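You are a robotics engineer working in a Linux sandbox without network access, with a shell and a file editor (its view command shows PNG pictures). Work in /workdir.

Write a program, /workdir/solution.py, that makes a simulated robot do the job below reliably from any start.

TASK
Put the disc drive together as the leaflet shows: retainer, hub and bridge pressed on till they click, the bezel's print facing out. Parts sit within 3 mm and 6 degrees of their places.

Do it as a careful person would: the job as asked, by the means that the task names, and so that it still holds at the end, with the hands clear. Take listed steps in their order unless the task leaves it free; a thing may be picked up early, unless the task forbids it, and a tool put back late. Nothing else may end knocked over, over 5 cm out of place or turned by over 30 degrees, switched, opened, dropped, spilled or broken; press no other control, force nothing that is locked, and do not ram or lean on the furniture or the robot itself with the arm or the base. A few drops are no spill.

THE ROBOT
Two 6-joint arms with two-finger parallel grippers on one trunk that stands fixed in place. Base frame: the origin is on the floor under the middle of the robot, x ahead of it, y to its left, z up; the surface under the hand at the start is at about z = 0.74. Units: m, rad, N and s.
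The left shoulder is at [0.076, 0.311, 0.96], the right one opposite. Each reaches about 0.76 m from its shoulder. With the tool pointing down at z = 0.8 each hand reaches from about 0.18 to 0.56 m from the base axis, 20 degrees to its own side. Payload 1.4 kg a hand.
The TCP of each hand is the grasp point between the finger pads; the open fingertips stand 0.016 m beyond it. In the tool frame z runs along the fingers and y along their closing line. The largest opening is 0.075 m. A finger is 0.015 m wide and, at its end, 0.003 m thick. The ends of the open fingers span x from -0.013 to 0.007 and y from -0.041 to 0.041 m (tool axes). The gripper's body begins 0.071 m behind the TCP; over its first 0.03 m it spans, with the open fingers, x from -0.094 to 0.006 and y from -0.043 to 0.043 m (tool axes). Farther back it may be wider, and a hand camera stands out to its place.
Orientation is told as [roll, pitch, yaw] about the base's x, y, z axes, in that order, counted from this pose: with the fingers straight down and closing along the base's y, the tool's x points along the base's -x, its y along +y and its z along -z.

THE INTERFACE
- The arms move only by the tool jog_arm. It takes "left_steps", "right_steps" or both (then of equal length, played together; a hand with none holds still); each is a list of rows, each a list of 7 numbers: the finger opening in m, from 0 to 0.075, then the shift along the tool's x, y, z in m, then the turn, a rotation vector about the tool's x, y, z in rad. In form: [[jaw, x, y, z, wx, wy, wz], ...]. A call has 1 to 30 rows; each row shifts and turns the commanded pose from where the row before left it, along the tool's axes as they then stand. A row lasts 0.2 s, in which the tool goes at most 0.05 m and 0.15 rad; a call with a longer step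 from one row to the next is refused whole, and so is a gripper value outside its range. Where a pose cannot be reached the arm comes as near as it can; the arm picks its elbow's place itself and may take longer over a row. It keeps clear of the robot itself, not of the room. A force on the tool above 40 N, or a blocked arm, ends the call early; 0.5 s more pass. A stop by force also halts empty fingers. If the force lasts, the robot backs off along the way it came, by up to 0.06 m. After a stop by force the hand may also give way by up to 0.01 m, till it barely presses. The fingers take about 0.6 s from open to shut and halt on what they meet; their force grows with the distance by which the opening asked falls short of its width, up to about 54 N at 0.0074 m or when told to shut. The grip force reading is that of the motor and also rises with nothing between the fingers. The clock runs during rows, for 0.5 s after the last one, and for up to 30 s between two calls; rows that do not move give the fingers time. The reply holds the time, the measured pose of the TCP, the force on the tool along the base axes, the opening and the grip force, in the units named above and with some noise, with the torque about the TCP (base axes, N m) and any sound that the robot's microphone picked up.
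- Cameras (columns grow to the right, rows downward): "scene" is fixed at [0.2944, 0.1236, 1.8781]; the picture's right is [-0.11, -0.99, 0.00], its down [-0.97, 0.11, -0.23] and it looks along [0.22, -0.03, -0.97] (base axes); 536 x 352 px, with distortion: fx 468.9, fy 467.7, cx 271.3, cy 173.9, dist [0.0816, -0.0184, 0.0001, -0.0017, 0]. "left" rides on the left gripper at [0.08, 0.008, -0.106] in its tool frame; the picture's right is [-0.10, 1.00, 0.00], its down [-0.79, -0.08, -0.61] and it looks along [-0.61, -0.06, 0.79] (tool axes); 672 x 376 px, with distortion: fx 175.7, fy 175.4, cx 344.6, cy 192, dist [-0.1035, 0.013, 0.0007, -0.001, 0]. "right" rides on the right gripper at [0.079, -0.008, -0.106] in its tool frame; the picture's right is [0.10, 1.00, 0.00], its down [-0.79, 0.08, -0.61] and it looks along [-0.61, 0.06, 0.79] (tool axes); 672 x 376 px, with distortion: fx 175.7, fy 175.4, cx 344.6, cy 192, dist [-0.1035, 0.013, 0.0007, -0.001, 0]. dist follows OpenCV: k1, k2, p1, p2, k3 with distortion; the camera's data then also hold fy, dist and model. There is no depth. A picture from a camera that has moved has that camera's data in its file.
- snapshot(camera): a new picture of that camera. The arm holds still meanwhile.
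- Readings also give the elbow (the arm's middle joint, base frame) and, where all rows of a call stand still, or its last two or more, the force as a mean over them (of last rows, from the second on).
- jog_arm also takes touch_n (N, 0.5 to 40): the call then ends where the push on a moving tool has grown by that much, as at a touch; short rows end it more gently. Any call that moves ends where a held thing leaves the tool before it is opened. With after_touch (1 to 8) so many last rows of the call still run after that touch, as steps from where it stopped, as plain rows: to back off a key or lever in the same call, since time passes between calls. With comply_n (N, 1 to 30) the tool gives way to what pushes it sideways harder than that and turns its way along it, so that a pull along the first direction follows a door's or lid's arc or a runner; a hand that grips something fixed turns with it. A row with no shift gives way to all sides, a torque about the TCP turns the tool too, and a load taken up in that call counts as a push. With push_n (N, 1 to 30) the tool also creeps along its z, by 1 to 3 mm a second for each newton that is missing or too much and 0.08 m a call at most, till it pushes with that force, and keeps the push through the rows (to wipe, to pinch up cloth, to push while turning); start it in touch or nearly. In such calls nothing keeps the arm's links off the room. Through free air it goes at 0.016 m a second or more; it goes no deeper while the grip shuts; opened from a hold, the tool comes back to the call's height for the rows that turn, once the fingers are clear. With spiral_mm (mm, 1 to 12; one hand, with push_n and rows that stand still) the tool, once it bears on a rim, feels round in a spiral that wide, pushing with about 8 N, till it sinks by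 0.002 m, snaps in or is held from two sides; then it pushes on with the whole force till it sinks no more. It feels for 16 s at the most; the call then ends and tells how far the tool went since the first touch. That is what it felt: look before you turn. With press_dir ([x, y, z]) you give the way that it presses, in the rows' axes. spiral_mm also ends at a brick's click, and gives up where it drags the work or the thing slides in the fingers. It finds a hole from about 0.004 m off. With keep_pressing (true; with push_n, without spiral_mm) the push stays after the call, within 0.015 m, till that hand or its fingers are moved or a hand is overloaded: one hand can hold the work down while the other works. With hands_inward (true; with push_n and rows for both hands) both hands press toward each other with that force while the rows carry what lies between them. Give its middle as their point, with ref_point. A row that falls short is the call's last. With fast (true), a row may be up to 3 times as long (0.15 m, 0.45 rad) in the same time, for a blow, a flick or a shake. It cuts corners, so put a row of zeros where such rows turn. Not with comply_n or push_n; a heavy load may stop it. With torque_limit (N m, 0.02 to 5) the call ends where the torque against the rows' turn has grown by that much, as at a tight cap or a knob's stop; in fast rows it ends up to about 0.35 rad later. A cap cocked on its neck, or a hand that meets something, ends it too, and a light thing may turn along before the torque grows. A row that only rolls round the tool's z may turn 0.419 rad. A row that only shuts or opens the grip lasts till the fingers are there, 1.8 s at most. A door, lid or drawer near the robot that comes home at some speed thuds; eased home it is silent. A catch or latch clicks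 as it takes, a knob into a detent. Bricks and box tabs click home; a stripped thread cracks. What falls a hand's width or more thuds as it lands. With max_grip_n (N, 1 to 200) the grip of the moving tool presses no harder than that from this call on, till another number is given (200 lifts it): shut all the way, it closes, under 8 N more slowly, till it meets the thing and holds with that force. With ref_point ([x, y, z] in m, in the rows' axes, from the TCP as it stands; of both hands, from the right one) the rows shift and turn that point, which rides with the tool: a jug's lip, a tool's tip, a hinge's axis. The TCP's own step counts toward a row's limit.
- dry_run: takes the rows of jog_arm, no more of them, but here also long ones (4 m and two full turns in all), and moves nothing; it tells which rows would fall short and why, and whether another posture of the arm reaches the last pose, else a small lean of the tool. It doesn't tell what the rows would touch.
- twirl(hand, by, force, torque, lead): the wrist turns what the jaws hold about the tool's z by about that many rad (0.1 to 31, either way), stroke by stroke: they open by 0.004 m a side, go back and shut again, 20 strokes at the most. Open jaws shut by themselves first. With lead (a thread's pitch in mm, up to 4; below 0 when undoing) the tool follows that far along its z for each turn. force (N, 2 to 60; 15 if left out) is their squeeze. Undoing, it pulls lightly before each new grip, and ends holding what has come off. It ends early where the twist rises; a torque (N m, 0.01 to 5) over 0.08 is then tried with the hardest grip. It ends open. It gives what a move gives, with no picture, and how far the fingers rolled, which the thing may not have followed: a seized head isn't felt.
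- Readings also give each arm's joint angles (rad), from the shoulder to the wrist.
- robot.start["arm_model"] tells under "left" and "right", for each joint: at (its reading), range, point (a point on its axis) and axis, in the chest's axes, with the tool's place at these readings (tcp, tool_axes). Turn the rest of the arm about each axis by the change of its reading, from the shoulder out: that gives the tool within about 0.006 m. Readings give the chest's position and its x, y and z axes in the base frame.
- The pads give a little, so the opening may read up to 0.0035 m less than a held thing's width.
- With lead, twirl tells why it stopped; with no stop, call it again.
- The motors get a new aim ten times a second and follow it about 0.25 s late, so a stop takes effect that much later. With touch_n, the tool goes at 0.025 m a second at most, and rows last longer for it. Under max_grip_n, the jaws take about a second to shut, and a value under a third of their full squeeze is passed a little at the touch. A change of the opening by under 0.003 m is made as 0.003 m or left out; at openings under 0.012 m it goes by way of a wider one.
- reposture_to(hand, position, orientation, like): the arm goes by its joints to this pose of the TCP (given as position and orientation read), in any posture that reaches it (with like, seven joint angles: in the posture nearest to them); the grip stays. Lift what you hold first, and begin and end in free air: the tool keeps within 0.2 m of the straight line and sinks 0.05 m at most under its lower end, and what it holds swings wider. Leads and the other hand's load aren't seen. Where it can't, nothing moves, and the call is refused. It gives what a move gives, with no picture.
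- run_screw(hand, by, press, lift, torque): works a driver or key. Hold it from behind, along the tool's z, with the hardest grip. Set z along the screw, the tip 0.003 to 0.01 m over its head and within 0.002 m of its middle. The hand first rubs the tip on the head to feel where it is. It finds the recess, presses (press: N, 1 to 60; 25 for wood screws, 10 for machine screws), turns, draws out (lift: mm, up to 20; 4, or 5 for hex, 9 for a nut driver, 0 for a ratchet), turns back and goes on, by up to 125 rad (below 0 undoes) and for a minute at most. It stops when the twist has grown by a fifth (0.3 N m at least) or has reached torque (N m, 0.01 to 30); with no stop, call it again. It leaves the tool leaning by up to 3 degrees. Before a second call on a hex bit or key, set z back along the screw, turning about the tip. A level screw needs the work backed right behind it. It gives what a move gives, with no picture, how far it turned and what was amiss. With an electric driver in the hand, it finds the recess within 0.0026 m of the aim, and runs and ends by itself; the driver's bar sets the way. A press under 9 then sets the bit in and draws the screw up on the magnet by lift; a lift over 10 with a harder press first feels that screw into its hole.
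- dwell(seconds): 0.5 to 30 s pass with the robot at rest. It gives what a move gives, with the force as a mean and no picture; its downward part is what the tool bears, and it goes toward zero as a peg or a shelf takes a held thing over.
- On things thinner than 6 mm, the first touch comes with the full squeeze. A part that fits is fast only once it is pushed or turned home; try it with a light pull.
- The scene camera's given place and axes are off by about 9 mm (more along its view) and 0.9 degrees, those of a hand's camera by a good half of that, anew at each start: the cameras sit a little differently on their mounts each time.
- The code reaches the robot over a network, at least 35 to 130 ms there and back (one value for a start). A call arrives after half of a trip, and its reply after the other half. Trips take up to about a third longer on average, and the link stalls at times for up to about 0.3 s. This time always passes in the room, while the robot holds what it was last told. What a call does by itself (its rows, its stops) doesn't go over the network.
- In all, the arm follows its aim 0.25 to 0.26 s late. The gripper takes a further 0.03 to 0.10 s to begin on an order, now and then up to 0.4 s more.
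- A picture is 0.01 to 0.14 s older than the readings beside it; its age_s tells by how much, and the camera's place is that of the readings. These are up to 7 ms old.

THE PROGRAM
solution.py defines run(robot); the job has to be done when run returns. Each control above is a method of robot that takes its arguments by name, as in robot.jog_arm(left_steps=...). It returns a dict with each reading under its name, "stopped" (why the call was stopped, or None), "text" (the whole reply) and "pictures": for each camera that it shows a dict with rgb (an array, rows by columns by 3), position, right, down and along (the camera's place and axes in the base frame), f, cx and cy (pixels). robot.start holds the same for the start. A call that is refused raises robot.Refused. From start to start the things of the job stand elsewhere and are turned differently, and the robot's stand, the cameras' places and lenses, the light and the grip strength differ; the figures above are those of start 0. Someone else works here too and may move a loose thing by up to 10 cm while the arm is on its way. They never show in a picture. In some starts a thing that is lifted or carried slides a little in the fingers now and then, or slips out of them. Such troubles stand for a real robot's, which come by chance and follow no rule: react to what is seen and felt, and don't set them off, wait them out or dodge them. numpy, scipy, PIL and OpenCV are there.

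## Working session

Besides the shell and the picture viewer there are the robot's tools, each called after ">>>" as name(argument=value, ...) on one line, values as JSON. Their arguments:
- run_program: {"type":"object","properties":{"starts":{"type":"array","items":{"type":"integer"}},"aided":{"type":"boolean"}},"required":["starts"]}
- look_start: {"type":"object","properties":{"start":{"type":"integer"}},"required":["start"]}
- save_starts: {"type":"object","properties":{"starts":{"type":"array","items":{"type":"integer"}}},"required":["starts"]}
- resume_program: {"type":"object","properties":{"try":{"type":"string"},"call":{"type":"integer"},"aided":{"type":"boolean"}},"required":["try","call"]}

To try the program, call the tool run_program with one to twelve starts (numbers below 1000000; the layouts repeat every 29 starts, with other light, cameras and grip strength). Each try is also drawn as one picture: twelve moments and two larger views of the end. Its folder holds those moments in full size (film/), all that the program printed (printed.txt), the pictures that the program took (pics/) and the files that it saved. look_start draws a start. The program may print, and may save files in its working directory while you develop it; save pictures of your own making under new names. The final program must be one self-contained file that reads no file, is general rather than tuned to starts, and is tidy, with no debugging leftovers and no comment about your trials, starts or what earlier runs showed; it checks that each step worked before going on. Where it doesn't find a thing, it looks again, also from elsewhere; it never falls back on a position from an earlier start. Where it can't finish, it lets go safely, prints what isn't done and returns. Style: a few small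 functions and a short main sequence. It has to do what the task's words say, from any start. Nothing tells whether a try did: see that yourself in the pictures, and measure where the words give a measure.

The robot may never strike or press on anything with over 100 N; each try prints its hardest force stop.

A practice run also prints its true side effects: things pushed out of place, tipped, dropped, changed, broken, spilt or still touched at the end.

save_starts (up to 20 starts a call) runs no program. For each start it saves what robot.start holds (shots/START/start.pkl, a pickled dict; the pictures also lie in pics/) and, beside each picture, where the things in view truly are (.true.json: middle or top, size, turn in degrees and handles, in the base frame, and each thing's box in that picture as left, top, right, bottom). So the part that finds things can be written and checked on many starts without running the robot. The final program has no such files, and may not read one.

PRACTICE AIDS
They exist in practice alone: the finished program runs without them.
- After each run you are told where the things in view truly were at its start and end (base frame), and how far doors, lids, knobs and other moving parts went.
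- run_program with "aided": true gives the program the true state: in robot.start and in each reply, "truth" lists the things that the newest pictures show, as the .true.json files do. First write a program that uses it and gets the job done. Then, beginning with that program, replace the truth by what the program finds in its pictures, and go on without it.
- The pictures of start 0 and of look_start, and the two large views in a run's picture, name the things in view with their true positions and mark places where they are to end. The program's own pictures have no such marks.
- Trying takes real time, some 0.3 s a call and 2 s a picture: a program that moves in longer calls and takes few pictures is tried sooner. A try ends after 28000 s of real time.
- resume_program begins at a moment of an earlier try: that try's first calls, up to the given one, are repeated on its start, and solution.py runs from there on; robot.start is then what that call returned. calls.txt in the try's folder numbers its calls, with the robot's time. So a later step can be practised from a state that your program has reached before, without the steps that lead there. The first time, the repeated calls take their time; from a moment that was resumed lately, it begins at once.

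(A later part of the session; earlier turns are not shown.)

```bash
cd /workdir && cat src/i_handle.py src/j_find.py src/k_job.py dev.py
```

```text
# ---------------------------------------------------------------- taking, seating and putting down

def tip_height(arm):
    """The height of the fingertips' lowest corner."""
    half = arm.width / 2 + 1.5 * MM
    return apply(arm.tool, list(itertools.product((-6.9 * MM, 5.3 * MM), (-half, half), TIP[2:])))[:, 2].min()


def squared(in_hand, grasp):
    """What the closing pads make of a part's pose in the hand."""
    closing = in_hand[:3, :3] @ unit(grasp.tool[:3, 1] * [1, 1, 0])
    axis = np.cross(closing, (0, 1, 0))
    middle = apply(in_hand, np.add(grasp.hold.point, (0, 0, 14 if grasp.lean else 5)) * MM)
    return pose(middle * [1, 0, 1], turn(unit(axis) * np.arcsin(norm(axis)))) @ pose(-middle) @ in_hand


class Target:
    """Follows the point where a part is to be held. A picture tells its bearing, a touch its height."""

    def __init__(self, cell, part, grasp):
        self.cell, self.part, self.grasp = cell, part, grasp
        self.point, self.eye = np.array(grasp.hold.point) * MM, None
        self.cov = np.zeros((3, 3))

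    def learn(self, miss, noise, yaw):
        gain = self.cov @ np.linalg.inv(self.cov + noise)
        self.part.pose = flat(*apply(self.part.pose, self.point) + gain @ miss, yaw) @ pose(-self.point)
        self.cov = self.cov - gain @ self.cov

    def sight(self, height=0.0):
        """Take a picture; returns the tool's goal, that much higher."""
        part, view = self.part, self.cell.look(self.grasp.arm)
        eye = view.pose[:3, 3]
        drift = 6 if self.eye is None else 0.025 * norm(eye - self.eye) / MM
        self.cov, self.eye = self.cov + np.diag(np.hypot(0.4, [drift, drift, drift / 3]) * MM) ** 2, eye
        middle = np.r_[self.point[:2], part.shape.hulls[0][:, 2].max()]
        ray = unit(middle - apply(inv(part.pose), eye))
        B = part.spread(1.2 + drift, 1.2 + drift, 0.008, 0.015 + drift / 200)
        B[:3, :3] -= drift * MM * np.outer(ray, ray)
        T, quality, _ = locate(view, part.shape, part.pose, B, self.cell.scene(but=part), tries=3)
        log('  spot', part.name, quality, unstep(inv(part.pose) @ T) * 1e3, 'z', (part.pose[2, 3] - TABLE) * 1e3, tilted(view, part))  # DEV
        if quality < 0.22:
            raise Trouble(f'the {part.name} is not where it was')
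        ray = unit(apply(T, middle) - eye)
        self.learn(apply(T - part.pose, middle), (0.4 * MM) ** 2 * np.eye(3) + 0.01 * np.outer(ray, ray), yaw_of(T))
        return up(height) @ part.pose @ self.grasp.tool

    def touch(self):
        miss = tip_height(self.grasp.arm) - apply(self.part.pose, self.point)[2]
        log('  touched', miss * 1e3, 'z', (self.part.pose[2, 3] + miss - TABLE) * 1e3, 'r', norm((self.grasp.arm.tool[:3, 3] - self.grasp.arm.pivots[0])[:2]), np.sqrt(np.diag(self.cov)) * 1e3)  # DEV
        if abs(miss) > 8.5 * MM:
            raise Trouble(f'the fingers land on the {self.part.name}')
        self.learn(np.array([0, 0, miss]), np.diag([1, 1, 0.1 * MM]) ** 2, yaw_of(self.part.pose))


def reach_for(cell, part, grasp):
    """Bring the open fingers around a part."""
    arm, target = grasp.arm, Target(cell, part, grasp)
    top = part.shape.corners[:, 2].max() - target.point[2]
    arm.jaw = grasp.opening
    go_over(cell, arm, part.pose @ grasp.tool, max(SAFE, TABLE + target.point[2] + top + 0.05))
    arm.glide(target.sight(top + 10 * MM), pace=0.02)
    line_up(arm, lambda: target.sight(top + 5 * MM), 3 * MM, 0.03)
    arm.glide(up(7 * MM) @ part.pose @ grasp.tool)
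    for _ in range(4):
        height = line_up(arm, target.sight, 1.2 * MM, 0.02, hover=7 * MM)
        if grasp.hold.rests:
            touch_down(arm, height)
            target.touch()
        else:
            sink(arm, height)
        off = apply(inv(arm.tool) @ target.sight(), TIP) - TIP
        log('  around', off * 1e3)  # DEV
        if np.hypot(off[0], off[2]) < 2.5 * MM and abs(off[1]) < 3.5 * MM:
            return
    raise Trouble(f'the fingers do not get around the {part.name}')


def take(cell, part, grasp):
    arm = grasp.arm
    reach_for(cell, part, grasp)
    part.gripped = part.in_hand = squared(inv(arm.tool) @ part.pose, grasp)
    arm.grip(0, max_grip_n=45 if part.turns or part.clicks else 25)
    log('  gripped', arm.width * 1e3, grasp.hold.width, 'at', part.in_hand[:3, 3] * 1e3)  # DEV
    if not -4 < arm.width / MM - grasp.hold.width < 3 + 15 * abs(grasp.lean):
        raise Trouble('the fingers missed the ' + part.name)
    arm.held, arm.held_width = part, arm.width
    if grasp.lean:
        rise(arm)
        T = locate(cell.look(arm), part.shape, arm.tool @ part.gripped, np.diag([0.002, 0.002, 0.002, 0.15, 0.05, 0.05]), tries=6)[0]
        log('  leaning', unstep(inv(arm.tool @ part.gripped) @ T) * 1e3, arm.width * 1e3)  # DEV
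        part.gripped = part.in_hand = inv(arm.tool) @ T


def check_hold(cell, arm, view):
    """Measure where the part sits between the fingers."""
    part = arm.held
    if arm.width < 4 * MM:
        raise Trouble(f'the {part.name} slipped out')
    B = part.spread(2, 0.3, 0.02, 0.02) if part.turns else part.spread(1.5, 0.01, 1e-4, 0)
    T, quality, _ = locate(view, part.shape, arm.tool @ part.gripped, B, cell.scene(but=part), tries=2)
    T1 = T  # DEV
    T = on_hole(view, T, part.hole)
    log('  hold', quality, unstep(inv(arm.tool @ part.gripped) @ T) * 1e3, 'hole', (inv(arm.tool) @ T - inv(arm.tool) @ T1)[:2, 3] * 1e3, versus(cell, view, part, T))  # DEV
    part.in_hand = inv(arm.tool) @ T


def seat_part(cell, arm, seat):
    """Thread the held part onto its seat. Where it lands on top instead, that tells its distance from the camera."""
    part, clicks = arm.held, arm.clicks
    entry = lambda height=0: cell.frame.pose @ seat @ up(part.depth * MM + height) @ inv(part.in_hand)
    sunk = lambda: (entry() - arm.tool)[2, 3]

    def measure():
        view = cell.look(arm, track=True)
        if not view.quality:
            raise Trouble('the frame is out of sight')
        check_hold(cell, arm, view)
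        return entry()

    go_over(cell, arm, entry(), max(SAFE, apply(entry(0.03), TIP)[2]))
    measure()
    arm.glide(entry(7 * MM))
    for attempt in range(10):
        aside = pose(np.r_[cell.rng.normal(0, 0.7 * MM, 2), 0] * (attempt > 2))
        height = line_up(arm, lambda: aside @ measure(), (0.6 if part.turns else 0.4) * MM, part.radius * (part.turns > 0))
        if sink(arm, height + 7 * MM) > 3 * MM:
            sink(arm, 8 * MM)
        cell.jostle()
        measure()
        log(' SUNK', attempt, sunk() * 1e3, unstep(inv(cell.frame.pose @ seat) @ arm.tool @ part.in_hand) * 1e3)  # DEV
        if sunk() > 3 * MM:
            break
        ray = (part.in_hand - arm.mount)[:3, 3]
        part.gripped = part.in_hand = pose(ray * sunk() / (arm.tool[2, :3] @ ray)) @ part.in_hand
    else:
        raise Trouble(f'the {part.name} does not go on')
    push_home(arm, measure, clicks)
    cell.jostle()
    part.in_frame = seat


def push_home(arm, measure, clicks):
    """Slide the held part down to its stop and press it there; measure() gives the tool's pose at the entry."""
    part = arm.held
    left = lambda: (arm.tool - measure())[2, 3] + part.depth * MM
    for _ in range(3):
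        home = up(-part.depth * MM) @ measure()
        if (arm.tool - home)[2, 3] < (5 if part.clicks else 3) * MM:
            break
        arm.glide(home, pace=0.005)
    for force in (10, 16, 23, 29) if part.clicks else (3,):
        press(arm, force)
        if arm.clicks > clicks:
            break
    log(' HOME', arm.clicks - clicks, left() * 1e3)  # DEV
    if arm.clicks == clicks if part.clicks else abs(left()) > 3.5 * MM:
        raise Trouble(f'the {part.name} does not go home')


def let_go(cell, arm, by):
    cell.scene()
    arm.held = None
    arm.grip(min(arm.width + by, 0.075))
    rise(arm, max(SAFE, apply(arm.tool, TIP)[2] + 0.04))


def put_down(cell, arm, places, costs):
    part = arm.held
    cost, place = best_place(cell.relief(but=part), arm, inv(part.in_hand), places, costs)
    if not np.isfinite(cost):
        raise Trouble(f'there is no room for the {part.name}')
    log('  PUT', cost, place[:2, 3])  # DEV
    go_over(cell, arm, place @ inv(part.in_hand), max(SAFE, apply(place @ inv(part.in_hand), TIP)[2] + 0.06))
    check_hold(cell, arm, cell.look(arm))
    tool = place @ inv(part.in_hand)
    arm.glide(up(8 * MM) @ tool)
    touch_down(arm, (arm.tool - tool)[2, 3])
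    let_go(cell, arm, GAPE)
    part.pose = flat(*part.pose[:2, 3], TABLE, yaw_of(part.pose))
# ---------------------------------------------------------------- finding the parts

LOOKOUTS = np.array([(0.36, 0.08, 0, -0.4), (0.6, 0.09, -0.7, -0.35), (0.48, 0.19, -0.2, -0.2),
                     (0.62, 0.3, -0.6, 0), (0.36, 0.3, 0, 0)])  # x, y, pitch and yaw of the left hand


def edge_directions(seen):
    """Each cell's edge direction as a double angle, saturating with the contrast."""
    gx, gy = np.gradient(np.sqrt(seen), axis=(0, 1))
    xx, yy, xy = (gx * gx).sum(2), (gy * gy).sum(2), (gx * gy).sum(2)
    return np.dstack([xx - yy, 2 * xy]) / (xx + yy + 0.02 ** 2)[..., None]


def templates(corners, yaw):
    """Filters for the edge directions and for the inside of a convex outline."""
    size = int(norm(corners[:, :2], axis=1).max() / GRAIN) + 4
    outline = cv2.convexHull(np.int32(16 * (apply(flat(0, 0, 0, yaw), corners)[:, 1::-1] / GRAIN + size)))
    mask = cv2.fillConvexPoly(np.zeros((2 * size + 1,) * 2, np.float32), outline, 1, shift=4)
    slope = np.dstack(np.gradient(cv2.GaussianBlur(mask, (0, 0), 0.7))).reshape(-1, 2)
    edge = ((slope @ [1, 1j]) ** 2 * rarity(unit(slope), norm(slope, axis=1))).reshape(mask.shape)
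    return edge.real / abs(edge).sum(), edge.imag / abs(edge).sum(), mask / mask.sum()


def candidates(views, part, things, count, allowed=1):
    """The poses at which the outline and colour of a part's main solid match the pictures best."""
    corners, paint, yaws = part.shape.hulls[0], part.shape.solids[0][3], np.arange(0, np.pi, 0.05) if part.turns else [0]
    layers = [from_above(view, corners[:, 2].max(), things) for view in views]
    features = blend(layers, lambda seen: np.dstack([edge_directions(seen), likeness(seen, paint, 0.12)]), 0.1)
    scores = []
    for yaw in yaws:
        a, b, colour = (cv2.filter2D(features[..., i], -1, kernel, borderType=cv2.BORDER_CONSTANT)
                        for i, kernel in enumerate(templates(corners, yaw)))
        scores.append((a + b) * (0.1 + colour) * allowed)
    best, which = np.max(scores, 0), np.argmax(scores, 0)
    for _ in range(count):
        at = np.unravel_index(best.argmax(), best.shape)
        candidates.score = best[at]  # DEV
        yield flat(*CELLS[at], yaws[which[at]])
        cv2.circle(best, (int(at[1]), int(at[0])), int(abs(corners).max() / GRAIN / 2) + 3, 0, -1)


def resemblance(view, shape, T, things):
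    """How well the picture has a shape's colours at a pose, and how well it shows that pose."""
    scene = view.among([(shape, T), *things])
    Q = apply(inv(view.pose) @ T, shape.skin)
    seen, sight = view.colours(Q[None], scene)
    if sight.mean() < 0.08:
        return 0.0, 0.0
    rays = unit(Q[sight[0]])
    aside = unit(np.cross(rays, np.random.default_rng(0).standard_normal(rays.shape))) * 1.3 / view.focal[0]
    paint, left, right = (cast(scene, unit(rays + k * aside))[1] for k in (0, -1, 1))
    inner = 1 - np.tanh(np.nan_to_num(norm(unit(left) - unit(right), axis=1), nan=1) * 3)
    like = np.average(likeness(seen[sight], paint, 0.12), weights=inner)
    return like, np.sqrt(sight.mean()) * (0.3 / max(norm(Q.mean(0)), 0.22)) ** 2


def rate(views, part, guess, things):
    """How surely a part lies near a guess, going by all pictures, and its pose there."""
    fits = []
    for view in views:
        weight = resemblance(view, part.shape, guess, things)[1]
        if weight > 0.15:
            T, quality, _ = locate(view, part.shape, guess, part.spread(2.5, 0.01, 1e-4, 0.02), things)
            fits.append((weight, quality * resemblance(view, part.shape, T, things)[0], unstep(inv(guess) @ T)))
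    if not fits:
        return 0.0, guess
    weights, scores, ways = map(np.array, zip(*fits))
    way = np.average(ways, axis=0, weights=weights * scores ** 2 + 1e-9)
    return weights @ scores / (weights.sum() + 0.2), guess @ step(way * [1, 1, 0, 0, 0, 1])


def blue_mark(views, T, things):
    """Above zero if the bezel's mark is seen where this pose has it, below if it is seen to be missing."""
    z, x = np.mgrid[3:20, 36:61]
    votes = 0.0
    for view in views:
        eye = apply(inv(T), view.pose[:3, 3]) - [0.048, 0, 0.011]
        seen, sight = view.colours(apply(inv(view.pose) @ T, np.dstack([x, 0 * x - 5, z]) * MM), view.among(things))
        size = -eye[1] / (eye @ eye)
        if sight.mean() > 0.9 and size > 0:
            blue = cv2.blur(np.log((seen[..., 2] + 0.05) / (seen[..., :2].max(2) + 0.05)), (7, 3)).max()
            blue_mark.seen.append((round(size, 1), round(float(blue), 2)))  # DEV
            votes += size ** 2 * np.clip(blue - 0.07, -0.08, 0.12)
    return votes


blue_mark.seen = []  # DEV


def find_frame(cell, views):
    """Search the table for the frame, and set both arms' readings right by it."""
    frame, fits = cell.frame, []
    guesses = [guess @ flat(0, 0, 0, yaw) for guess in candidates(views, frame, [], 3) for yaw in ACROSS]
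    for guess in guesses + [frame.pose] * (frame.pose is not None):
        mounted = [(part.shape, guess @ part.in_frame) for part in cell.parts if part.in_frame is not None]
        for view in sorted(views, key=lambda view: resemblance(view, FRAME, guess, [])[1])[-4:]:
            fits.append((*locate(view, FRAME, guess, spread(8, 8, 0.05, 0.06), mounted, tries=3)[:2], view))
    T, quality, best = max(fits, key=lambda fit: fit[1])
    log('FRAME', [round(fit[1] * 100) for fit in fits])  # DEV
    if quality < 0.42:
        raise Trouble('the frame is not to be seen')
    frame.pose = T
    cell.frame_moved(30)
    cell.track(best, T)
    for view in views:
        if view is not best:
            view.quality = cell.track(view)
    for view in views:
        view.pose = view.arm.true_pose(view.q, view.arm.error) @ view.arm.mount


def covers(part, T):
    """Whether a place lies within a part's outline."""
    return part.pose is not None and (abs(inv(part.pose) @ T)[:2, 3] < part.shape.corners.max(0)[:2] + 4 * MM).all()


def find_parts(cell, views):
    """Give each loose part the likeliest place that no other part has a better claim to."""
    loose, claims = cell.unmounted(), []
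    for part in loose:
        part.pose = None
    things = cell.scene()
    cell.table = Table(views, things)
    for part in {part.name: part for part in loose}.values():
        for guess in candidates(views, part, things, 8, 1 - cv2.erode(cell.table.taken, disc(0.02))):
            ways = ACROSS if part.turns == 1 else [0]
            claims += [(*rate(views, part, guess @ flat(0, 0, 0, yaw), things), part.name) for yaw in ways]
    for score, T, name in sorted(claims, key=lambda claim: -claim[0]):
        part = next((part for part in loose if part.name == name and part.pose is None), None)
        if part and score > 0.12 and not any(covers(other, T) for other in loose):
            part.pose = T
            part.score = score  # DEV
    for part in cell.loose():
        if part.shape is BEZEL:
            ways = [part.pose @ flat(0, 0, 0, yaw) for yaw in ACROSS]
            part.pose = max(ways, key=lambda T: blue_mark(views, T, cell.scene(but=part)))


def survey(cell):
    """Look over the table with both hands; after a setback, from other places."""
    views = []
    for arm in cell.arms:
        for x, y, pitch, yaw in LOOKOUTS - min(cell.whim, 1) * cell.rng.uniform(0, [0.05, 0.05, 0.1, 0.2], LOOKOUTS.shape):
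            tips = flat(x, y * arm.mirror, HIGH, yaw * arm.mirror)
            go_over(cell, arm, tips @ pose(R=turn((0, pitch, 0)) @ DOWN) @ pose(-TIP), HIGH)
            if np.isscalar(arm.gain):
                arm.gain = white_balance(cell.look(arm))
            views.append(cell.look(arm))
    find_frame(cell, views)
    find_parts(cell, views)
    surveyed(cell, views)  # DEV
# ---------------------------------------------------------------- the job

def shift(cell, part):
    """Carry the frame to the bench or a part to a handy place; what is in the hand's way goes first."""
    places = (np.array([BENCH]), np.zeros(1)) if part is cell.frame else free_places(cell, part)
    grasp = plan_shift(cell, part, *places)
    for part in in_the_way(cell, part, grasp)[:1]:
        places = free_places(cell, part)
        grasp = plan_shift(cell, part, *places)
    take(cell, part, grasp)
    put_down(cell, grasp.arm, *places)
    if part is cell.frame:
        cell.frame_moved(6)
        if not cell.look(grasp.arm, track=True).quality:
            raise Trouble('the frame is not where it was put')


def on_bench(part):
    return (abs(apply(inv(BENCH) @ part.pose, part.shape.points)[:, :2]) < [0.095, 0.127]).all(1).any()


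def mount(cell, part):
    """Bring the frame and the part within easy reach if they are not, then seat the part."""
    shifts = 0
    for _ in range(20):
        off = unstep(inv(BENCH) @ cell.frame.pose)
        if norm(off[:2]) > 0.03 or abs(off[5]) > 0.2:
            shift(cell, next(filter(on_bench, cell.loose()), cell.frame))
            continue
        cost, grasp, seat = plan_seating(cell, part)
        if cost > 2 + cell.whim + shifts:
            shift(cell, part)
            shifts += 1
            continue
        log('PART', part.name, cost, grasp.arm.side, np.pi - tilt_of(grasp.tool))  # DEV
        take(cell, part, grasp)
        seat_part(cell, grasp.arm, seat)
        let_go(cell, grasp.arm, 10 * MM)
        check_seat(cell, grasp.arm, part)
        return
    raise Trouble(f'the {part.name} cannot be brought to its seat')


def check_seat(cell, arm, part):
    view = cell.look(arm, track=True)
    things = cell.scene(but=part)
    T, quality, _ = locate(view, part.shape, part.pose, part.spread(1.5, 0.5, 0.02, 0.02), things)
    log('DONE', part.name, view.quality, quality, resemblance(view, part.shape, T, things)[0], unstep(inv(part.pose) @ T) * 1e3, versus(cell, view, part, part.pose))  # DEV


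def recover(cell):
    """Put down what is still held, and get both hands open and up."""
    for arm in cell.arms:
        if arm.held and arm.width > 4 * MM:
            with contextlib.suppress(Trouble):
                put_down(cell, arm, *free_places(cell, arm.held))
        if arm.held or apply(arm.tool, TIP)[2] < SAFE - 0.01:
            let_go(cell, arm, GAPE * (arm.jaw == 0))


def persist(cell, part):
    """Mount a part. After a setback, look afresh and try it a little differently."""
    for setbacks in range(8):
        cell.whim = min(0.5 * setbacks, 2)
        try:
            log('STEP', part.name, setbacks)  # DEV
            if setbacks or part.pose is None:
                recover(cell)
                survey(cell)
            for other in cell.unmounted():
                if other.pose is None and (other is part or not setbacks and part is cell.parts[0]):
                    raise Trouble(f'the {other.name} is not to be seen')
            if part.in_frame is None:
                mount(cell, part)
            return True
        except Trouble as trouble:
            log('TROUBLE', trouble, [f.name for f in traceback.extract_tb(trouble.__traceback__)])  # DEV
            print(f'{part.name}: {trouble}')
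    return False


def run(robot):
    cell = Cell(robot, robot.start)
    for part in cell.parts:
        if not persist(cell, part):
            print('Not done:', ', '.join(part.name for part in cell.unmounted()))
            break
    with contextlib.suppress(Trouble):
        recover(cell)
        for arm in cell.arms:
            park(arm)
import pickle, time, os, traceback
np.set_printoptions(precision=2, suppress=True, linewidth=200)
def log(*a):
    with open('log.txt', 'a') as f:
        print(*[round(float(x), 3) if isinstance(x, (float, np.floating)) else x for x in a], file=f)
def overlay(view, z=2, crop=None, g=0.6, at=None):
    im = cv2.resize((255 * (view.rgb[..., ::-1] / 255.) ** g).astype(np.uint8), None, fx=z, fy=z, interpolation=cv2.INTER_CUBIC)
    dbgs = [d for d in getattr(view, 'shown', []) if d]
    for d in dbgs:
        for p, l in zip(d['uv'], d['l']):
            cv2.circle(im, tuple((((p + .5) * z - .5) * 16).round().astype(int)), 12, (0, 255, 0) if l > 0.3 else (0, 0, 255), -1, cv2.LINE_AA, 4)
    if crop:
        if at is None:
            uv = dbgs[-1]['uv']; at = (uv.min(0) + uv.max(0)) / 2
        im = cv2.getRectSubPix(im, crop, tuple(float(round(a * z)) + .5 for a in at))
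    return np.ascontiguousarray(im[::-1, ::-1])
def true_pose(t):
    return flat(*t['centre'][:2], t['foot_top_z'][0], np.radians(t['yaw']))
REC = []; TRUTH = {}; CALLS = [0]
PLAYS = []
def heard(arm, reply, aims):
    PLAYS.append((arm.side, np.array(aims), arm.q, arm.force, arm.width, len(REC))); CALLS[0] += 1
    CALLS[0] += 1; TRUTH['clock'] = reply['clock']
    odd = [l for l in reply['text'].split('\n') if not l.startswith(('left', 'right', 'chest', 'clock', 'stops so'))]
    if odd or reply['stopped']: log('  !!', reply['clock'], reply['stopped'], odd)
def record(cell, arm, view):
    CALLS[0] += 1
    for t in view.truth or []:
        if t['name'] == 'drive frame': TRUTH['frame'] = t
    view.n = len(REC)
    REC.append(dict(side=arm.side, q=arm.q, pose=view.pose, width=arm.width, mount=arm.mount, truth=view.truth, tf=TRUTH.get('frame'), quality=view.quality, error=arm.error,
                    parts=[(p.pose, p.in_frame, p.in_hand if arm.held is p else None) for p in [cell.frame] + cell.parts]))
    log('    look', view.n, 'call', CALLS[0], 't', TRUTH.get('clock'), arm.side, 'q', view.quality, 'odd', round(getattr(view, 'odd', 0)), 'slack', (unstep(arm.slack) * 1e3).round(1))
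def truth_of(truth, part, near):
    ts = [t for t in truth or [] if t['name'].endswith(part.name)]
    return min(ts, key=lambda t: norm(t['centre'] - near[:3, 3])) if ts else None
def versus(cell, view, part, T):
    t = truth_of(view.truth, part, T)
    if not t or 'frame' not in TRUTH: return ''
    mine = apply(inv(cell.frame.pose) @ T, (0, 0, t['size'][2] / 2)); true = apply(inv(true_pose(TRUTH['frame'])), t['centre'])
    return f"err {((mine - true) * 1e3).round(1)} true-seat {((true - [0, 0, t['size'][2] / 2]) * 1e3 - part.seat).round(1)} tilt {t['tilt']}"
def tilted(view, part):
    t = truth_of(view.truth, part, part.pose)
    return f"tilt {t['tilt']}" if t else ''
def surveyed(cell, views):
    log('SURVEY', [round(float(v.quality), 2) for v in views], *[f"{p.name[:3]} {getattr(p, 'score', 0):.2f} {p.pose[0, 3]:.3f},{p.pose[1, 3]:.3f},{np.degrees(yaw_of(p.pose)):.0f};" for p in [cell.frame] + cell.loose()])
def recorded(main):
    def run(robot):
        try: main(robot)
        finally: pickle.dump(REC, open('rec.pkl', 'wb')); pickle.dump(PLAYS, open('plays.pkl', 'wb'))
    return run
run = recorded(run)
```

```bash
cd /workdir && cat lg.sh tr.sh show.py ed.py rp.py plan_test.py; ls; ls runs | tail -30
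```

```text
#!/bin/bash
# lg.sh run_start pattern_from [n] : log from the first match on, without nudges
awk -v p="$2" '$0~p{f=1} f' runs/$1/log.txt | grep -v "nudge" | sed -E 's/^ +look ([0-9]+) call ([0-9]+) t [0-9.]+ (.)[a-z]+ q False.*/L\1c\2/; s/^ +look ([0-9]+) call ([0-9]+) t [0-9.]+ (.)[a-z]+ (q [0-9.]+ odd [0-9]+).*/L\1c\2 \4/; s/ +/ /g; s/([0-9]\.[0-9])[0-9]([] ])/\1\2/g' | awk '/^L[0-9]/{printf "%s",$0;next}1' | head -${3:-40} | cut -c1-${4:-170}
#!/bin/bash
# tr.sh run_start k n : the n log lines before the k-th trouble
./lg.sh $1 mount 100000 ${4:-170} | awk -v k=$2 '{print} /^TROUBLE/{if(++c==k)exit}' | tail -${3:-20} | sed -E "s/'persist', //; s/ hole \[[^]]*\]//; s/'//g"
"""show.py run part looks... : the fit (green/red) in some looks"""
from rp import *
import sys
ims=[]
for arg in sys.argv[1:]:
    run,k,looks=arg.split(':');r=Run(run);k=int(k);p=r.parts[k]
    for i in map(int,looks.split(',')):
        v=r.view(i);T=v.r['parts'][k][0]
        if v.r['parts'][k][2] is not None:T=v.tool@v.r['parts'][k][2]
        if os.environ.get('NOFIT'):draw(v,p.shape,T,r.scene(i,k))
        else:
            F,q,_=locate(v,p.shape,T,p.spread(3,2,.02,.03),r.scene(i,k),tries=3);print(i,round(q,2),unstep(inv(T)@F)*1e3)
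        z=float(os.environ.get('Z',2));ims.append(overlay(v,z,(500,500)))
grid(ims,min(len(ims),3))
def sub(f,*pairs):
    s=open(f).read()
    for a,b in pairs:
        assert a in s,(f,a);s=s.replace(a,b)
    open(f,'w').write(s)
def between(f,a,b,new):
    s=open(f).read();i=s.index(a);j=s.index(b,i) if b else len(s);open(f,'w').write(s[:i]+new+s[j:])
"""replay helpers for recorded runs"""
from lib import *
import glob, json
from plot import panel, grid
class Run:
    def __init__(s, d):
        s.d = glob.glob('runs/' + d)[0]; s.R = pickle.load(open(s.d + '/rec.pkl', 'rb'))
        s.files = [f for f in sorted(glob.glob(s.d + '/pics/*.png'), key=lambda f: int(os.path.basename(f).split('_')[0])) if '/000_' not in f and 'scene' not in f]
        s.parts = [frame_part()] + leaflet()
    def pic(s, i):
        f = s.files[i]; p = json.load(open(f[:-3] + 'json')); p['rgb'] = cv2.imread(f)[..., ::-1].copy(); return p
    def view(s, i):
        r = s.R[i]; v = View(s.pic(i)); v.pose = r['pose']; eye = inv(r['mount']); v.r = r
        v.hand = [(gripper_shape(r['width'], 1 if r['side'] == 'left' else -1), eye), (PALM, eye)]; v.tool = v.pose @ eye; v.truth = r['truth']
        return v
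    def scene(s, i, but=None):
        return [(p.shape, a[0]) for k, (p, a) in enumerate(zip(s.parts, s.R[i]['parts'])) if k != but and a[0] is not None]
def draw(view, shape, T, others=(), l=1):
    eye = inv(view.pose); P, uv, *_ = view.outline(shape, eye @ T, view.hand + [(s, eye @ t) for s, t in others])
    view.__dict__.setdefault('shown', []).append(dict(uv=uv, l=np.full(len(uv), l)))
def px(view, P): return view.pixels(apply(inv(view.pose), P))
def held(v): return next((k for k, a in enumerate(v.r['parts']) if a[2] is not None), None)
from rp import *
import lib,sys
out=[];lib.log=lambda *a:out.append(a)
c=Cell(None,pickle.load(open('shots/26/start.pkl','rb')));L=pickle.load(open('layouts.pkl','rb'))
class V:quality=1
c.look=lambda *a,**k:V
def take(c,p,g):
    o=out[-1];g.arm.held=p;p.in_hand=inv(g.tool)
    if o[0]=='SHIFT':line.append(f"{p.name[:3]}{'' if g.hold is p.holds[0] else p.holds.index(g.hold)}({g.arm.side[0]} {o[5]:.2f}"+(f" l{g.lean:.1f}" if g.lean else '')+f" c{g.cost:.1f}+{o[10]:.1f})")
    elif o[2]>2:line.append(f'{p.name}!{o[2]:.1f}')
    g.arm.held=None;take.p=p
def put(c,a,places,costs):p=take.p;p.pose=best_place(c.relief(p),a,inv(p.in_hand),places,costs)[1]
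def seat(c,a,s):take.p.in_frame=s
lib.take,lib.put_down,lib.seat_part,lib.let_go,lib.check_seat=take,put,seat,lambda *a:0,lambda *a:0
for s in map(int,sys.argv[1:]):
    c.frame,c.parts=frame_part(),leaflet();line=[];t0=time.time()
    P,c.table.taken,c.table.rim=pickle.load(open(f'v/found{s}.pkl','rb'))
    for p,T in zip([c.frame]+c.parts,P):p.pose=T
    for p in c.parts:
        try:mount(c,p)
        except Trouble as e:line.append(str(e).upper())
    print(s,f'{time.time()-t0:.0f}s',*line,flush=True)
an.py
an2.py
an3.py
ba.py
build.sh
cam.py
dev.py
ed.py
err.pkl
exp
gp.pkl
kin.py
lay.py
layouts.pkl
lg.sh
lib.py
log.txt
models.py
old
pics
plan_test.py
plot.py
rp.py
runs
shots
show.py
solution.py
src
start0
sv.py
t.py
tr.sh
v
views.pkl
vis.py
014_start4
014_start8
015_start58
015_start59
015_start60
015_start61
015_start62
015_start63
015_start64
015_start65
015_start66
015_start67
015_start68
015_start69
016_start112
016_start87
016_start88
016_start91
016_start93
016_start96
017_start116
017_start117
017_start118
017_start119
017_start120
017_start121
017_start122
017_start124
017_start125
017_start126
```

```bash
cd /workdir && for s in 116 117 118 119 120 121 122 124 125 126; do echo "== $s"; grep -E "^TROUBLE" runs/017_start$s/log.txt | sed -E "s/TROUBLE //; s/\['persist', //; s/'//g" | cat -n | cut -c1-140; done
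```

```text
== 116
     1	the retainer is not where it was mount, take, reach_for, line_up, <lambda>, sight]
     2	the fingers do not get around the deck mount, shift, take, reach_for]
== 117
     1	the fingers do not get around the frame mount, shift, take, reach_for]
     2	the orange damper does not go home mount, seat_part, push_home]
     3	stopped in row 3 (left hand): the force on the tool passed its limit at 40 N (the readings are from after the stop); the commanded po
     4	the hand does not settle mount, seat_part, line_up]
     5	the fingers do not get around the orange damper mount, take, reach_for]
     6	the fingers do not get around the orange damper mount, take, reach_for]
     7	out of reach mount, shift, take, reach_for, glide]
     8	out of reach mount, shift, take, reach_for, glide]
     9	the grey gear is not where it was mount, shift, take, reach_for, line_up, <lambda>, sight]
    10	the grey gear is not where it was mount, shift, take, reach_for, line_up, <lambda>, sight]
    11	the grey gear is not where it was mount, shift, take, reach_for, line_up, <lambda>, sight]
    12	the grey gear is not where it was mount, shift, take, reach_for, line_up, <lambda>, sight]
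    13	the grey gear is not where it was mount, shift, take, reach_for, line_up, <lambda>, sight]
    14	the grey gear is not where it was mount, shift, take, reach_for, line_up, <lambda>, sight]
== 118
== 119
     1	the hand does not settle mount, shift, take, reach_for, line_up]
     2	the bridge does not go home mount, seat_part, push_home]
     3	the hand does not settle mount, shift, take, reach_for, line_up]
     4	the hand does not settle mount, shift, take, reach_for, line_up]
     5	the hand does not settle mount, shift, take, reach_for, line_up]
     6	the hand does not settle mount, shift, take, reach_for, line_up]
     7	the bridge is not where it was mount, shift, take, reach_for, line_up, <lambda>, sight]
     8	the clamp is not where it was mount, shift, take, reach_for, line_up, sight]
     9	the bridge is not where it was mount, shift, take, reach_for, line_up, sight]
== 120
     1	the orange damper does not go home mount, seat_part, push_home]
     2	the hand does not settle mount, seat_part, line_up]
     3	stopped in row 3 (left hand): the force on the tool passed its limit at 40 N (the readings are from after the stop); the commanded po
     4	the fingers do not get around the bridge mount, shift, take, reach_for]
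     5	the fingers do not get around the clamp mount, take, reach_for]
     6	the fingers do not get around the clamp mount, take, reach_for]
     7	the fingers do not get around the clamp mount, take, reach_for]
     8	the fingers do not get around the clamp mount, take, reach_for]
     9	the fingers do not get around the clamp mount, take, reach_for]
    10	the fingers do not get around the clamp mount, take, reach_for]
    11	the fingers do not get around the clamp mount, take, reach_for]
    12	the fingers do not get around the clamp mount, take, reach_for]
== 121
     1	the fingers do not get around the clamp mount, shift, take, reach_for]
     2	the bezel is not where it was mount, shift, take, reach_for, line_up, sight]
     3	the hand does not settle mount, seat_part, line_up]
     4	the retainer does not go home mount, seat_part, push_home]
     5	the retainer does not go on mount, seat_part]
     6	the retainer does not go home mount, seat_part, push_home]
     7	the retainer does not go on mount, seat_part]
     8	the retainer does not go on mount, seat_part]
     9	the hand does not settle mount, seat_part, line_up]
    10	the retainer does not go on mount, seat_part]
    11	the retainer does not go on mount, seat_part]
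== 122
     1	the fingers do not get around the frame mount, shift, take, reach_for]
     2	the fingers do not get around the frame mount, shift, take, reach_for]
     3	the fingers do not get around the frame mount, shift, take, reach_for]
     4	the fingers do not get around the frame mount, shift, take, reach_for]
     5	the fingers do not get around the frame mount, shift, take, reach_for]
     6	the fingers do not get around the frame mount, shift, take, reach_for]
     7	the hand does not settle mount, seat_part, line_up]
     8	the orange damper is not where it was mount, take, reach_for, line_up, <lambda>, sight]
     9	the bezel is not where it was mount, shift, take, reach_for, line_up, sight]
    10	the bezel is not where it was mount, shift, take, reach_for, line_up, sight]
    11	the bezel is not where it was mount, shift, take, reach_for, line_up, <lambda>, sight]
    12	the bezel is not where it was mount, shift, take, reach_for, line_up, sight]
    13	stopped in row 4 (right hand): the force on the tool passed its limit at 40 N (the readings are from after the stop); the commanded p
    14	the bezel is not where it was mount, shift, take, reach_for, line_up, <lambda>, sight]
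    15	the bezel is not where it was mount, shift, take, reach_for, line_up, sight]
    16	the bezel is not where it was mount, shift, take, reach_for, line_up, sight]
== 124
     1	the hand does not settle mount, seat_part, line_up]
     2	stopped in row 4 (left hand): the force on the tool passed its limit at 40 N (the readings are from after the stop); the commanded po
     3	the fingers do not get around the orange damper mount, take, reach_for]
     4	the fingers do not get around the orange damper mount, take, reach_for]
     5	the orange damper does not go home mount, seat_part, push_home]
     6	the retainer is not where it was mount, shift, take, reach_for, line_up, <lambda>, sight]
     7	the retainer is not where it was mount, shift, take, reach_for, line_up, <lambda>, sight]
     8	the retainer is not where it was mount, shift, take, reach_for, line_up, <lambda>, sight]
     9	the retainer is not where it was mount, shift, take, reach_for, line_up, <lambda>, sight]
    10	the retainer is not where it was mount, shift, take, reach_for, line_up, <lambda>, sight]
    11	the retainer is not where it was mount, shift, take, reach_for, line_up, <lambda>, sight]
    12	the retainer is not where it was mount, shift, take, reach_for, line_up, <lambda>, sight]
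    13	the bezel is not where it was mount, take, reach_for, line_up, sight]
    14	the bezel is not where it was mount, shift, take, reach_for, line_up, <lambda>, sight]
    15	the bezel is not where it was mount, take, reach_for, line_up, sight]
    16	the bezel is not where it was mount, shift, take, reach_for, line_up, <lambda>, sight]
    17	the fingers land on the bezel mount, shift, take, reach_for, touch]
    18	the bezel is not where it was mount, take, reach_for, line_up, sight]
    19	the bezel is not where it was mount, take, reach_for, line_up, sight]
    20	the bezel is not where it was mount, take, reach_for, line_up, sight]
== 125
     1	the hand does not settle mount, seat_part, line_up]
     2	the fingers do not get around the orange damper mount, take, reach_for]
     3	the fingers do not get around the orange damper mount, take, reach_for]
     4	the fingers do not get around the orange damper mount, take, reach_for]
     5	the fingers do not get around the orange damper mount, take, reach_for]
     6	the hand does not settle mount, seat_part, line_up]
     7	the fingers do not get around the orange damper mount, take, reach_for]
     8	the fingers do not get around the orange damper mount, take, reach_for]
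== 126
     1	the blue damper is not where it was mount, shift, take, reach_for, sight]
     2	the orange damper does not go home mount, seat_part, push_home]
     3	the hand does not settle mount, seat_part, line_up]
     4	stopped in row 4 (left hand): the force on the tool passed its limit at 40 N (the readings are from after the stop); the commanded po
     5	stopped in row 3 (left hand): the force on the tool passed its limit at 40 N (the readings are from after the stop); the commanded po
     6	the white gear is not where it was mount, take, reach_for, line_up, <lambda>, sight]
     7	stopped in row 3 (left hand): the force on the tool passed its limit at 40 N (the readings are from after the stop); the commanded po
     8	stopped in row 3 (left hand): the force on the tool passed its limit at 40 N (the readings are from after the stop); the commanded po
```

```bash
cd /workdir; ls runs/017_start119 runs/017_start119/film
```

```text
runs/017_start119:
calls.txt
film
film.png
log.txt
pics
plays.pkl
printed.txt
rec.pkl
solution.py

runs/017_start119/film:
00_0s.png
01_76s.png
02_112s.png
03_178s.png
04_280s.png
05_434s.png
06_598s.png
07_865s.png
08_1012s.png
09_1246s.png
10_1455s.png
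11_1771s.png
```

```bash
cd /workdir && ./tr.sh 017_start119 2 42; echo; echo =====; ./tr.sh 017_start119 1 24
```

```text
 !! 898.9 None [heard: snap]
 press 16 [-2.8 3. 18. ] [-0.4 -0.1 -3.3 -1.3 1.5 1.9] 1
L258c931 q 0.616 odd 2 hold 0.324 [ 0.2 -0.1 -0. -0. -0. 0. ] err [-0.8 -1.3 1.5] true-seat [1. 1. 1.5] tilt 1
 HOME 1 3.814
L259c936 q 0.574 odd 2DONE hub 0.574 0.599 0.871 [ 0.9 -0.9 -0.1 10.3 -3.7 0. ] err [-1. -1. -1.5] true-seat [1. 1. 1.5] tilt 0
STEP bridge 0
PART bridge 0.257 right 0.0
L260c943 spot bridge 0.679 [-2.1 -0.3 0.5 -0.3 3.2 -1.6] z 0.0 tilt 1
L261c946 spot bridge 0.713 [-1.1 1.0 -0.0 -0.2 -2.0 3.0] z -0.091 tilt 1
 line_up 0 height 4.906 off [ 3.2 2.8 -0.3 13.5 -11.8 1.2]
L262c949 spot bridge 0.694 [-0.3 0.0 0.1 -0.0 0.4 -1.4 ] z -0.394 tilt 1
 line_up 1 height 5.052 off [0.1 0.9 0.0 4.9 0.0 0.6]
L263c952 spot bridge 0.571 [0.6 0.2 0.4 0.8 1.8 0.2] z -0.439 tilt 1
 line_up 0 height 5.093 off [ 4.3 1.1 -0.6 2.9 -17.3 -3.2]
L264c955 spot bridge 0.703 [ 0.0 -0.0 -0.3 0.3 -1.9 0.8] z 0.234 tilt 1
 line_up 1 height 5.251 off [-0.4 -0.2 0.0 -0.4 1.8 2.6]
 sink 11.251 short 4.0 [ 0. 21. 0. -2. 0. -2.]
 sink 8.0 short 7.764 [ 0. 3. -4. 4. 0. 0.]
 touched -2.392 z -2.242 r 0.355 [1.3 0.3 2.0]
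L265c960 spot bridge 0.547 [-1.5 -0.4 0.5 -0.0 4.0 1.6] z -2.236 tilt 1
 around [-1.2 -0.0 0.3]
 gripped 37.0 38 at [-2.7 -0. 15.8]
L266c967 q 0.635 odd 5 hold 0.598 [ -1.4 0.0 0.0 -16.9 -10.9 1.2] err [-0.9 -0.7 -0.8] true-seat [ 0. 2. 37.] tilt 0
L267c970 q 0.588 odd 2 hold 0.595 [ -1.1 0.0 -0.1 -10.5 -11.9 1.1 ] err [-0.4 0.4 -1.5] true-seat [ 2. -1. 14.] tilt 1
 line_up 0 height 3.997 off [ 1.5 2.9 -0.5 12.1 -6. -3.2]
L268c973 q 0.579 odd 1 hold 0.618 [ -1.2 0.0 -0.0 -9.6 -11.6 0.5] err [-0.1 -0.2 -0.9] true-seat [-1. 0. 13.] tilt 1
 line_up 1 height 4.181 off [ 1.1 0.3 -0.0 0.4 -5.5 -0.5]
L269c976 q 0.644 odd 4 hold 0.666 [ -1.1 0.0 -0.2 -14.0 -13.5 1.3] err [-0.6 0.1 -1.4] true-seat [-3. 2. 13.] tilt 0
 line_up 2 height 4.101 off [-1.2 -2.2 0.3 -9.2 4.1 -0.6]
L270c979 q 0.571 odd 1 hold 0.599 [ -1.1 0.0 -0.2 -13.2 -12.4 0.6 ] err [-0.1 0.1 -0.7] true-seat [-1. 1. 13.] tilt 0
 line_up 3 height 4.297 off [-0.1 0.2 -0.0 1.4 0.7 -0.2]
 sink 11.297 short 0.042 [ 2. 28. 0. -7. 0. 0.]
L271c982 q 0.651 odd 3 hold 0.5 [ -0.6 0.1 -0.4 -6.3 -12.0 1.9] err [-0.8 0.1 -1.1] true-seat [0. 0. 3.] tilt 1
 SUNK 0 6.063 [ 0.7 -0.0 1.9 12.3 10.0 0.1]
L272c983 q 0.645 odd 2 hold 0.551 [ -0.6 0.1 -0.4 -7. -11.6 1.7] err [-0.8 0.2 -1.1] true-seat [0. 0. 3.] tilt 1
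 press 10 [ 1.7 0.9 12.7] [-1.0 0.8 -3.4 2.6 1.7 1.9] 1
 press 16 [ 1.1 2.8 20.1] [-1.5 1.1 -3.4 0.9 4.3 3.0] 1
 press 23 [ 0.1 1.7 25.2] [-2.7 -0.9 -5.6 -4.0 10.9 -0.0] 1
 press 29 [ 2.3 5.1 30.3] [-3.5 -1.7 -6.9 -4.9 12.9 0.9] 1
L273c1000 q 0.643 odd 2 hold 0.597 [ -0.6 0.0 -0.5 -16.7 -25.8 1.0] err [-0.9 0.5 -1.3] true-seat [0. 0. 1.] tilt 0
 HOME 0 -0.369
TROUBLE the bridge does not go home [mount, seat_part, push_home]

=====
 line_up 4 height 11.006 off [ 0.1 0.1 0.1 0.9 -0.6 -0.7]
L36c141 spot frame 0.648 [ 2.3 0.0 0.9 -8.9 -1.9 0.2] z 0.7 tilt 0
 line_up 5 height 11.075 off [ 0.1 0.1 0.0 0.8 -0.4 -0.4]
L37c144 spot frame 0.645 [ 2.3 0.1 0.9 -8.9 -2.2 -0.0] z 0.6 tilt 0
 line_up 6 height 11.141 off [ 0.0 0.1 0.0 0.7 -0.3 -0.4]
L38c147 spot frame 0.644 [ 2.7 0.3 -0.3 -7.7 -3.9 -0.2] z 0.524 tilt 0
 line_up 7 height 10.458 off [-0.2 0.0 -0.1 0.6 1.0 -0.6]
L39c150 spot frame 0.6 [ 2.4 0.2 0.2 -8.6 -4.6 -1.6] z -0.1 tilt 0
 line_up 8 height 10.7 off [ 0.0 0.1 0.0 1.4 -0.0 -0.8]
L40c153 spot frame 0.648 [ 1.7 -0.1 0.9 -9.7 -3.0 -0.2] z -0.549 tilt 0
 line_up 9 height 10.655 off [-0.3 0.0 -0.2 1.2 1.6 -1.0]
L41c156 spot frame 0.653 [ 1.9 0.1 0.6 -7.7 -3.8 0.6] z -0.442 tilt 0
 line_up 10 height 10.679 off [ 0.5 0.2 0.4 -2.3 -2.7 5.3]
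L42c159 spot frame 0.645 [ 1.5 -0.2 1.4 -9.5 -2.7 -0.0] z -0.493 tilt 0
 line_up 11 height 10.736 off [ 0.0 0.4 0.0 3.5 0.1 -1.8]
L43c162 spot frame 0.654 [ 2.3 0.2 0.2 -7.9 -4.4 0.6] z -0.079 tilt 0
 line_up 12 height 10.538 off [ 0.6 -0.3 0.4 -1.4 -3.4 -2.2]
L44c165 spot frame 0.654 [ 1.5 -0.1 1.3 -8.1 -2.9 -1.5 ] z -0.397 tilt 0
 line_up 13 height 10.755 off [-0.8 -0.9 -0.6 -3.1 3.7 -2.4]
L45c168 spot frame 0.654 [ 1.5 -0.1 1.2 -9.2 -2. 0.8] z -0.056 tilt 0
 line_up 14 height 10.457 off [ 0.8 0.1 0.5 1.4 -3.8 -1.5]
L46c171 spot frame 0.642 [ 1.7 -0.0 0.9 -8.3 -2.5 -1.0] z 0.215 tilt 0
 line_up 15 height 10.449 off [-0.9 -0.8 -0.7 -2.7 4.5 -2.6]
TROUBLE the hand does not settle [mount, shift, take, reach_for, line_up]
```

```bash
cd /workdir && for s in 116 118 120 122 124 126; do echo "== $s"; ./lg.sh 017_start$s "STEP bridge" 100000 | awk '/DONE bridge/{print;exit}1' | tail -9 | sed -E "s/ hole \[[^]]*\]//"; done
```

```text
== 116
L335c1160 q 0.637 odd 6 hold 0.583 [ -0.5 -0.0 -0.5 -21.9 -3.3 1.7] err [-0.2 0.9 -0.6] true-seat [ 0.1 -0. 4. ] tilt 2
 SUNK 0 4.618 [ 0.1 -0.8 3.3 14.6 2.7 -2.7]
L336c1161 q 0.661 odd 4 hold 0.579 [ -0.5 -0.0 -0.4 -23.1 -2.6 2.2] err [-0.1 0.9 -0.5] true-seat [ 0.1 -0. 4. ] tilt 2
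 press 10 [-0.5 -1.2 12.2] [-1.1 1.1 -3.0 2.4 3.1 1.9] 1
 !! 1033.2 None ['heard: snap']
 press 16 [-2.8 -2.5 17.9] [-1.5 0.0 -6.2 -4.2 5.8 1.9] 2
L337c1170 q 0.657 odd 5 hold 0.541 [ -0.4 -0.1 -0.5 -29.3 -20.3 -0.5] err [-0.3 0.8 -1.7] true-seat [ 0.1 -0. 2. ] tilt 0
 HOME 1 1.827
L338c1175 q 0.5 odd 1DONE bridge 0.5 0.571 0.956 [ 0.5 -0.4 -0.1 -10.1 -6.8 -0.3] err [-0.1 0. -1. ] true-seat [ 0.1 -0. 1. ] tilt 0
== 118
 SUNK 0 5.648 [ 0.4 -0.5 2.3 9.0 -3.7 1.2]
L254c887 q 0.551 odd 4 hold 0.521 [ -0.0 0.0 -0.7 -19.0 -2.9 -4.9] err [-0.9 1.5 -1.6] true-seat [ 0.4 -1. 4. ] tilt 1
 press 10 [ 0.9 1.6 13.8] [-0.6 1.0 -2.3 2.8 0.2 1.9] 1
 press 16 [ 2.1 3.6 19.7] [-1.2 0.3 -3.7 0.4 2.1 -0.0] 1
 !! 762.6 None ['heard: snap']
 press 23 [-0.1 -0.1 25.2] [-3.5 -0.3 -4.8 -3.8 9.5 3.8] 2
L255c900 q 0.548 odd 4 hold 0.536 [ -0. 0.0 -0.7 -20.4 -15.8 -4.9] err [-0.2 0.4 -1.9] true-seat [-0.5 0.1 2. ] tilt 0
 HOME 1 0.004
L256c905 q 0.588 odd 1DONE bridge 0.588 0.537 0.914 [ 0.3 0.1 0.8 15.7 6.3 1.1] err [-0.5 0. -2. ] true-seat [ 0.5 -0. 2. ] tilt 0
== 120
L484c1677 q 0.686 odd 5 hold 0.611 [ -0.0 0.2 -0.3 -10.1 -6.5 -1.1 ] err [ 0.7 0.7 -1.5] true-seat [-0.6 0.1 4. ] tilt 1
 SUNK 0 5.498 [-0.1 -0.6 2.5 14.1 -2.6 -0.9]
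L485c1678 q 0.693 odd 2 hold 0.611 [ -0.0 0.2 -0.3 -11.2 -6.3 -1.1] err [ 0.7 0.7 -1.5] true-seat [-0.6 0.1 4. ] tilt 1
 press 10 [-0.8 0.3 15. ] [-0.0 0.0 -2.3 -0.7 -0.6 -0. ] 2
 !! 1568.0 None ['heard: snap']
 press 16 [ 0.2 -0.8 21.3] [-0.5 0.5 -3.3 1.6 1.2 2. ] 3
L486c1687 q 0.688 odd 2 hold 0.616 [ 0.1 0.1 -0.2 -14.4 -4.1 -1.3] err [ 0.8 0.3 -1.4] true-seat [-0.6 0.1 2. ] tilt 0
 HOME 1 0.726
L487c1692 q 0.607 odd 0DONE bridge 0.607 0.709 0.961 [-0.3 -0.2 0.0 -5.8 8.3 0.4] err [ 0.6 -0.1 -2. ] true-seat [-0.6 0.1 2. ] tilt 0
== 122
L522c1799 q 0.756 odd 1 hold 0.601 [ -0.0 0.2 -0.5 -12.6 11.5 0.0] err [ 0.1 0.1 -0.4] true-seat [0. 0. 3.] tilt 1
 SUNK 0 5.442 [-0.1 -0.1 2.5 0.9 -3.6 1.7 ]
L523c1800 q 0.757 odd 1 hold 0.582 [ -0.0 0.2 -0.5 -12.4 11.1 -0.1] err [ 0.1 0. -0.4] true-seat [0. 0. 3.] tilt 1
 press 10 [ 0.7 -1. 13.6] [-0.0 -0.3 -2.5 -4.2 1.6 0.1] 2
 !! 1821.3 None ['heard: snap']
 press 16 [ 1.8 -3.3 19.8] [-1.0 -0.5 -3.7 -2.6 2.9 -0.9 ] 3
L524c1809 q 0.739 odd 2 hold 0.5 [ 0.1 0.2 -0.4 -16.2 21.6 -0.8] err [ 0.3 0. -0.4] true-seat [0. 0. 1.] tilt 0
 HOME 1 0.832
L525c1814 q 0.727 odd 0DONE bridge 0.727 0.597 0.954 [-0.3 0.2 0.9 6.3 -3.0 0.3] err [ 0. 0. -1.] true-seat [0. 0. 1.] tilt 0
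== 124
 sink 9.5 short 0.995 [ 0. 21. 0. -7. 2. 0.]
L567c1978 q 0.619 odd 6 hold 0.585 [ -0.6 0.0 -0.5 -9.6 -14.4 -2.3 ] err [-0.1 -0.1 -3. ] true-seat [-0.5 0.1 5. ] tilt 1
 SUNK 0 5.981 [ 0.5 0.1 2.0 13.5 5.7 -1.1]
L568c1979 q 0.615 odd 6 hold 0.587 [ -0.5 0. -0.5 -10.0 -14.6 -2.2] err [-0.1 -0. -3. ] true-seat [-0.5 0.1 5. ] tilt 1
 !! 2095.8 None ['heard: snap']
 press 10 [ 0.3 1.6 16. ] [-1.3 1.1 -3.6 2.6 -4.7 5.0] 2
L569c1984 q 0.615 odd 7 hold 0.583 [ -0.5 -0. -0.4 -16.1 -33.1 -1.6] err [-0. 0.3 -2.3] true-seat [-0.5 0.1 2. ] tilt 0
 HOME 1 -0.05
L570c1989 q 0.618 odd 1DONE bridge 0.618 0.567 0.9 [ 0.4 0.1 0.3 16.7 -2.3 -0.5] err [ 0.5 -0.1 -2. ] true-seat [-0.5 0.1 2. ] tilt 1
== 126
L551c1922 q 0.698 odd 3 hold 0.664 [ 0.5 0.4 -0.7 -3.8 -5.4 2.2 ] err [ 0.6 0.1 -2.2] true-seat [-0.3 0.1 5. ] tilt 1
 SUNK 0 5.244 [-0.3 -0.0 2.7 17.7 1.2 -0.7]
L552c1923 q 0.698 odd 2 hold 0.657 [ 0.5 0.4 -0.7 -5.3 -5.5 2.0] err [ 0.6 0.1 -2.3] true-seat [-0.3 0.1 5. ] tilt 1
 press 10 [ 0.6 -1.2 14.2] [-0.2 -0.5 -3.2 -3.4 1.1 -0.0] 1
 !! 1855.0 None ['heard: snap']
 press 16 [ 0. -0.3 19.4] [-1.6 0.2 -4.4 0.6 5.6 -1.0] 2
L553c1932 q 0.688 odd 2 hold 0.637 [ 0.5 0.3 -0.6 -9.1 -1.7 1.0] err [ 0.8 1.2 -1.7] true-seat [-0.4 -0.9 2. ] tilt 0
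 HOME 1 0.616
L554c1937 q 0.642 odd 0DONE bridge 0.642 0.624 0.895 [-0.2 0.3 0.9 14.7 -5.2 -0.7] err [ 0.4 0.9 -2. ] true-seat [-0.4 -0.9 2. ] tilt 1
```

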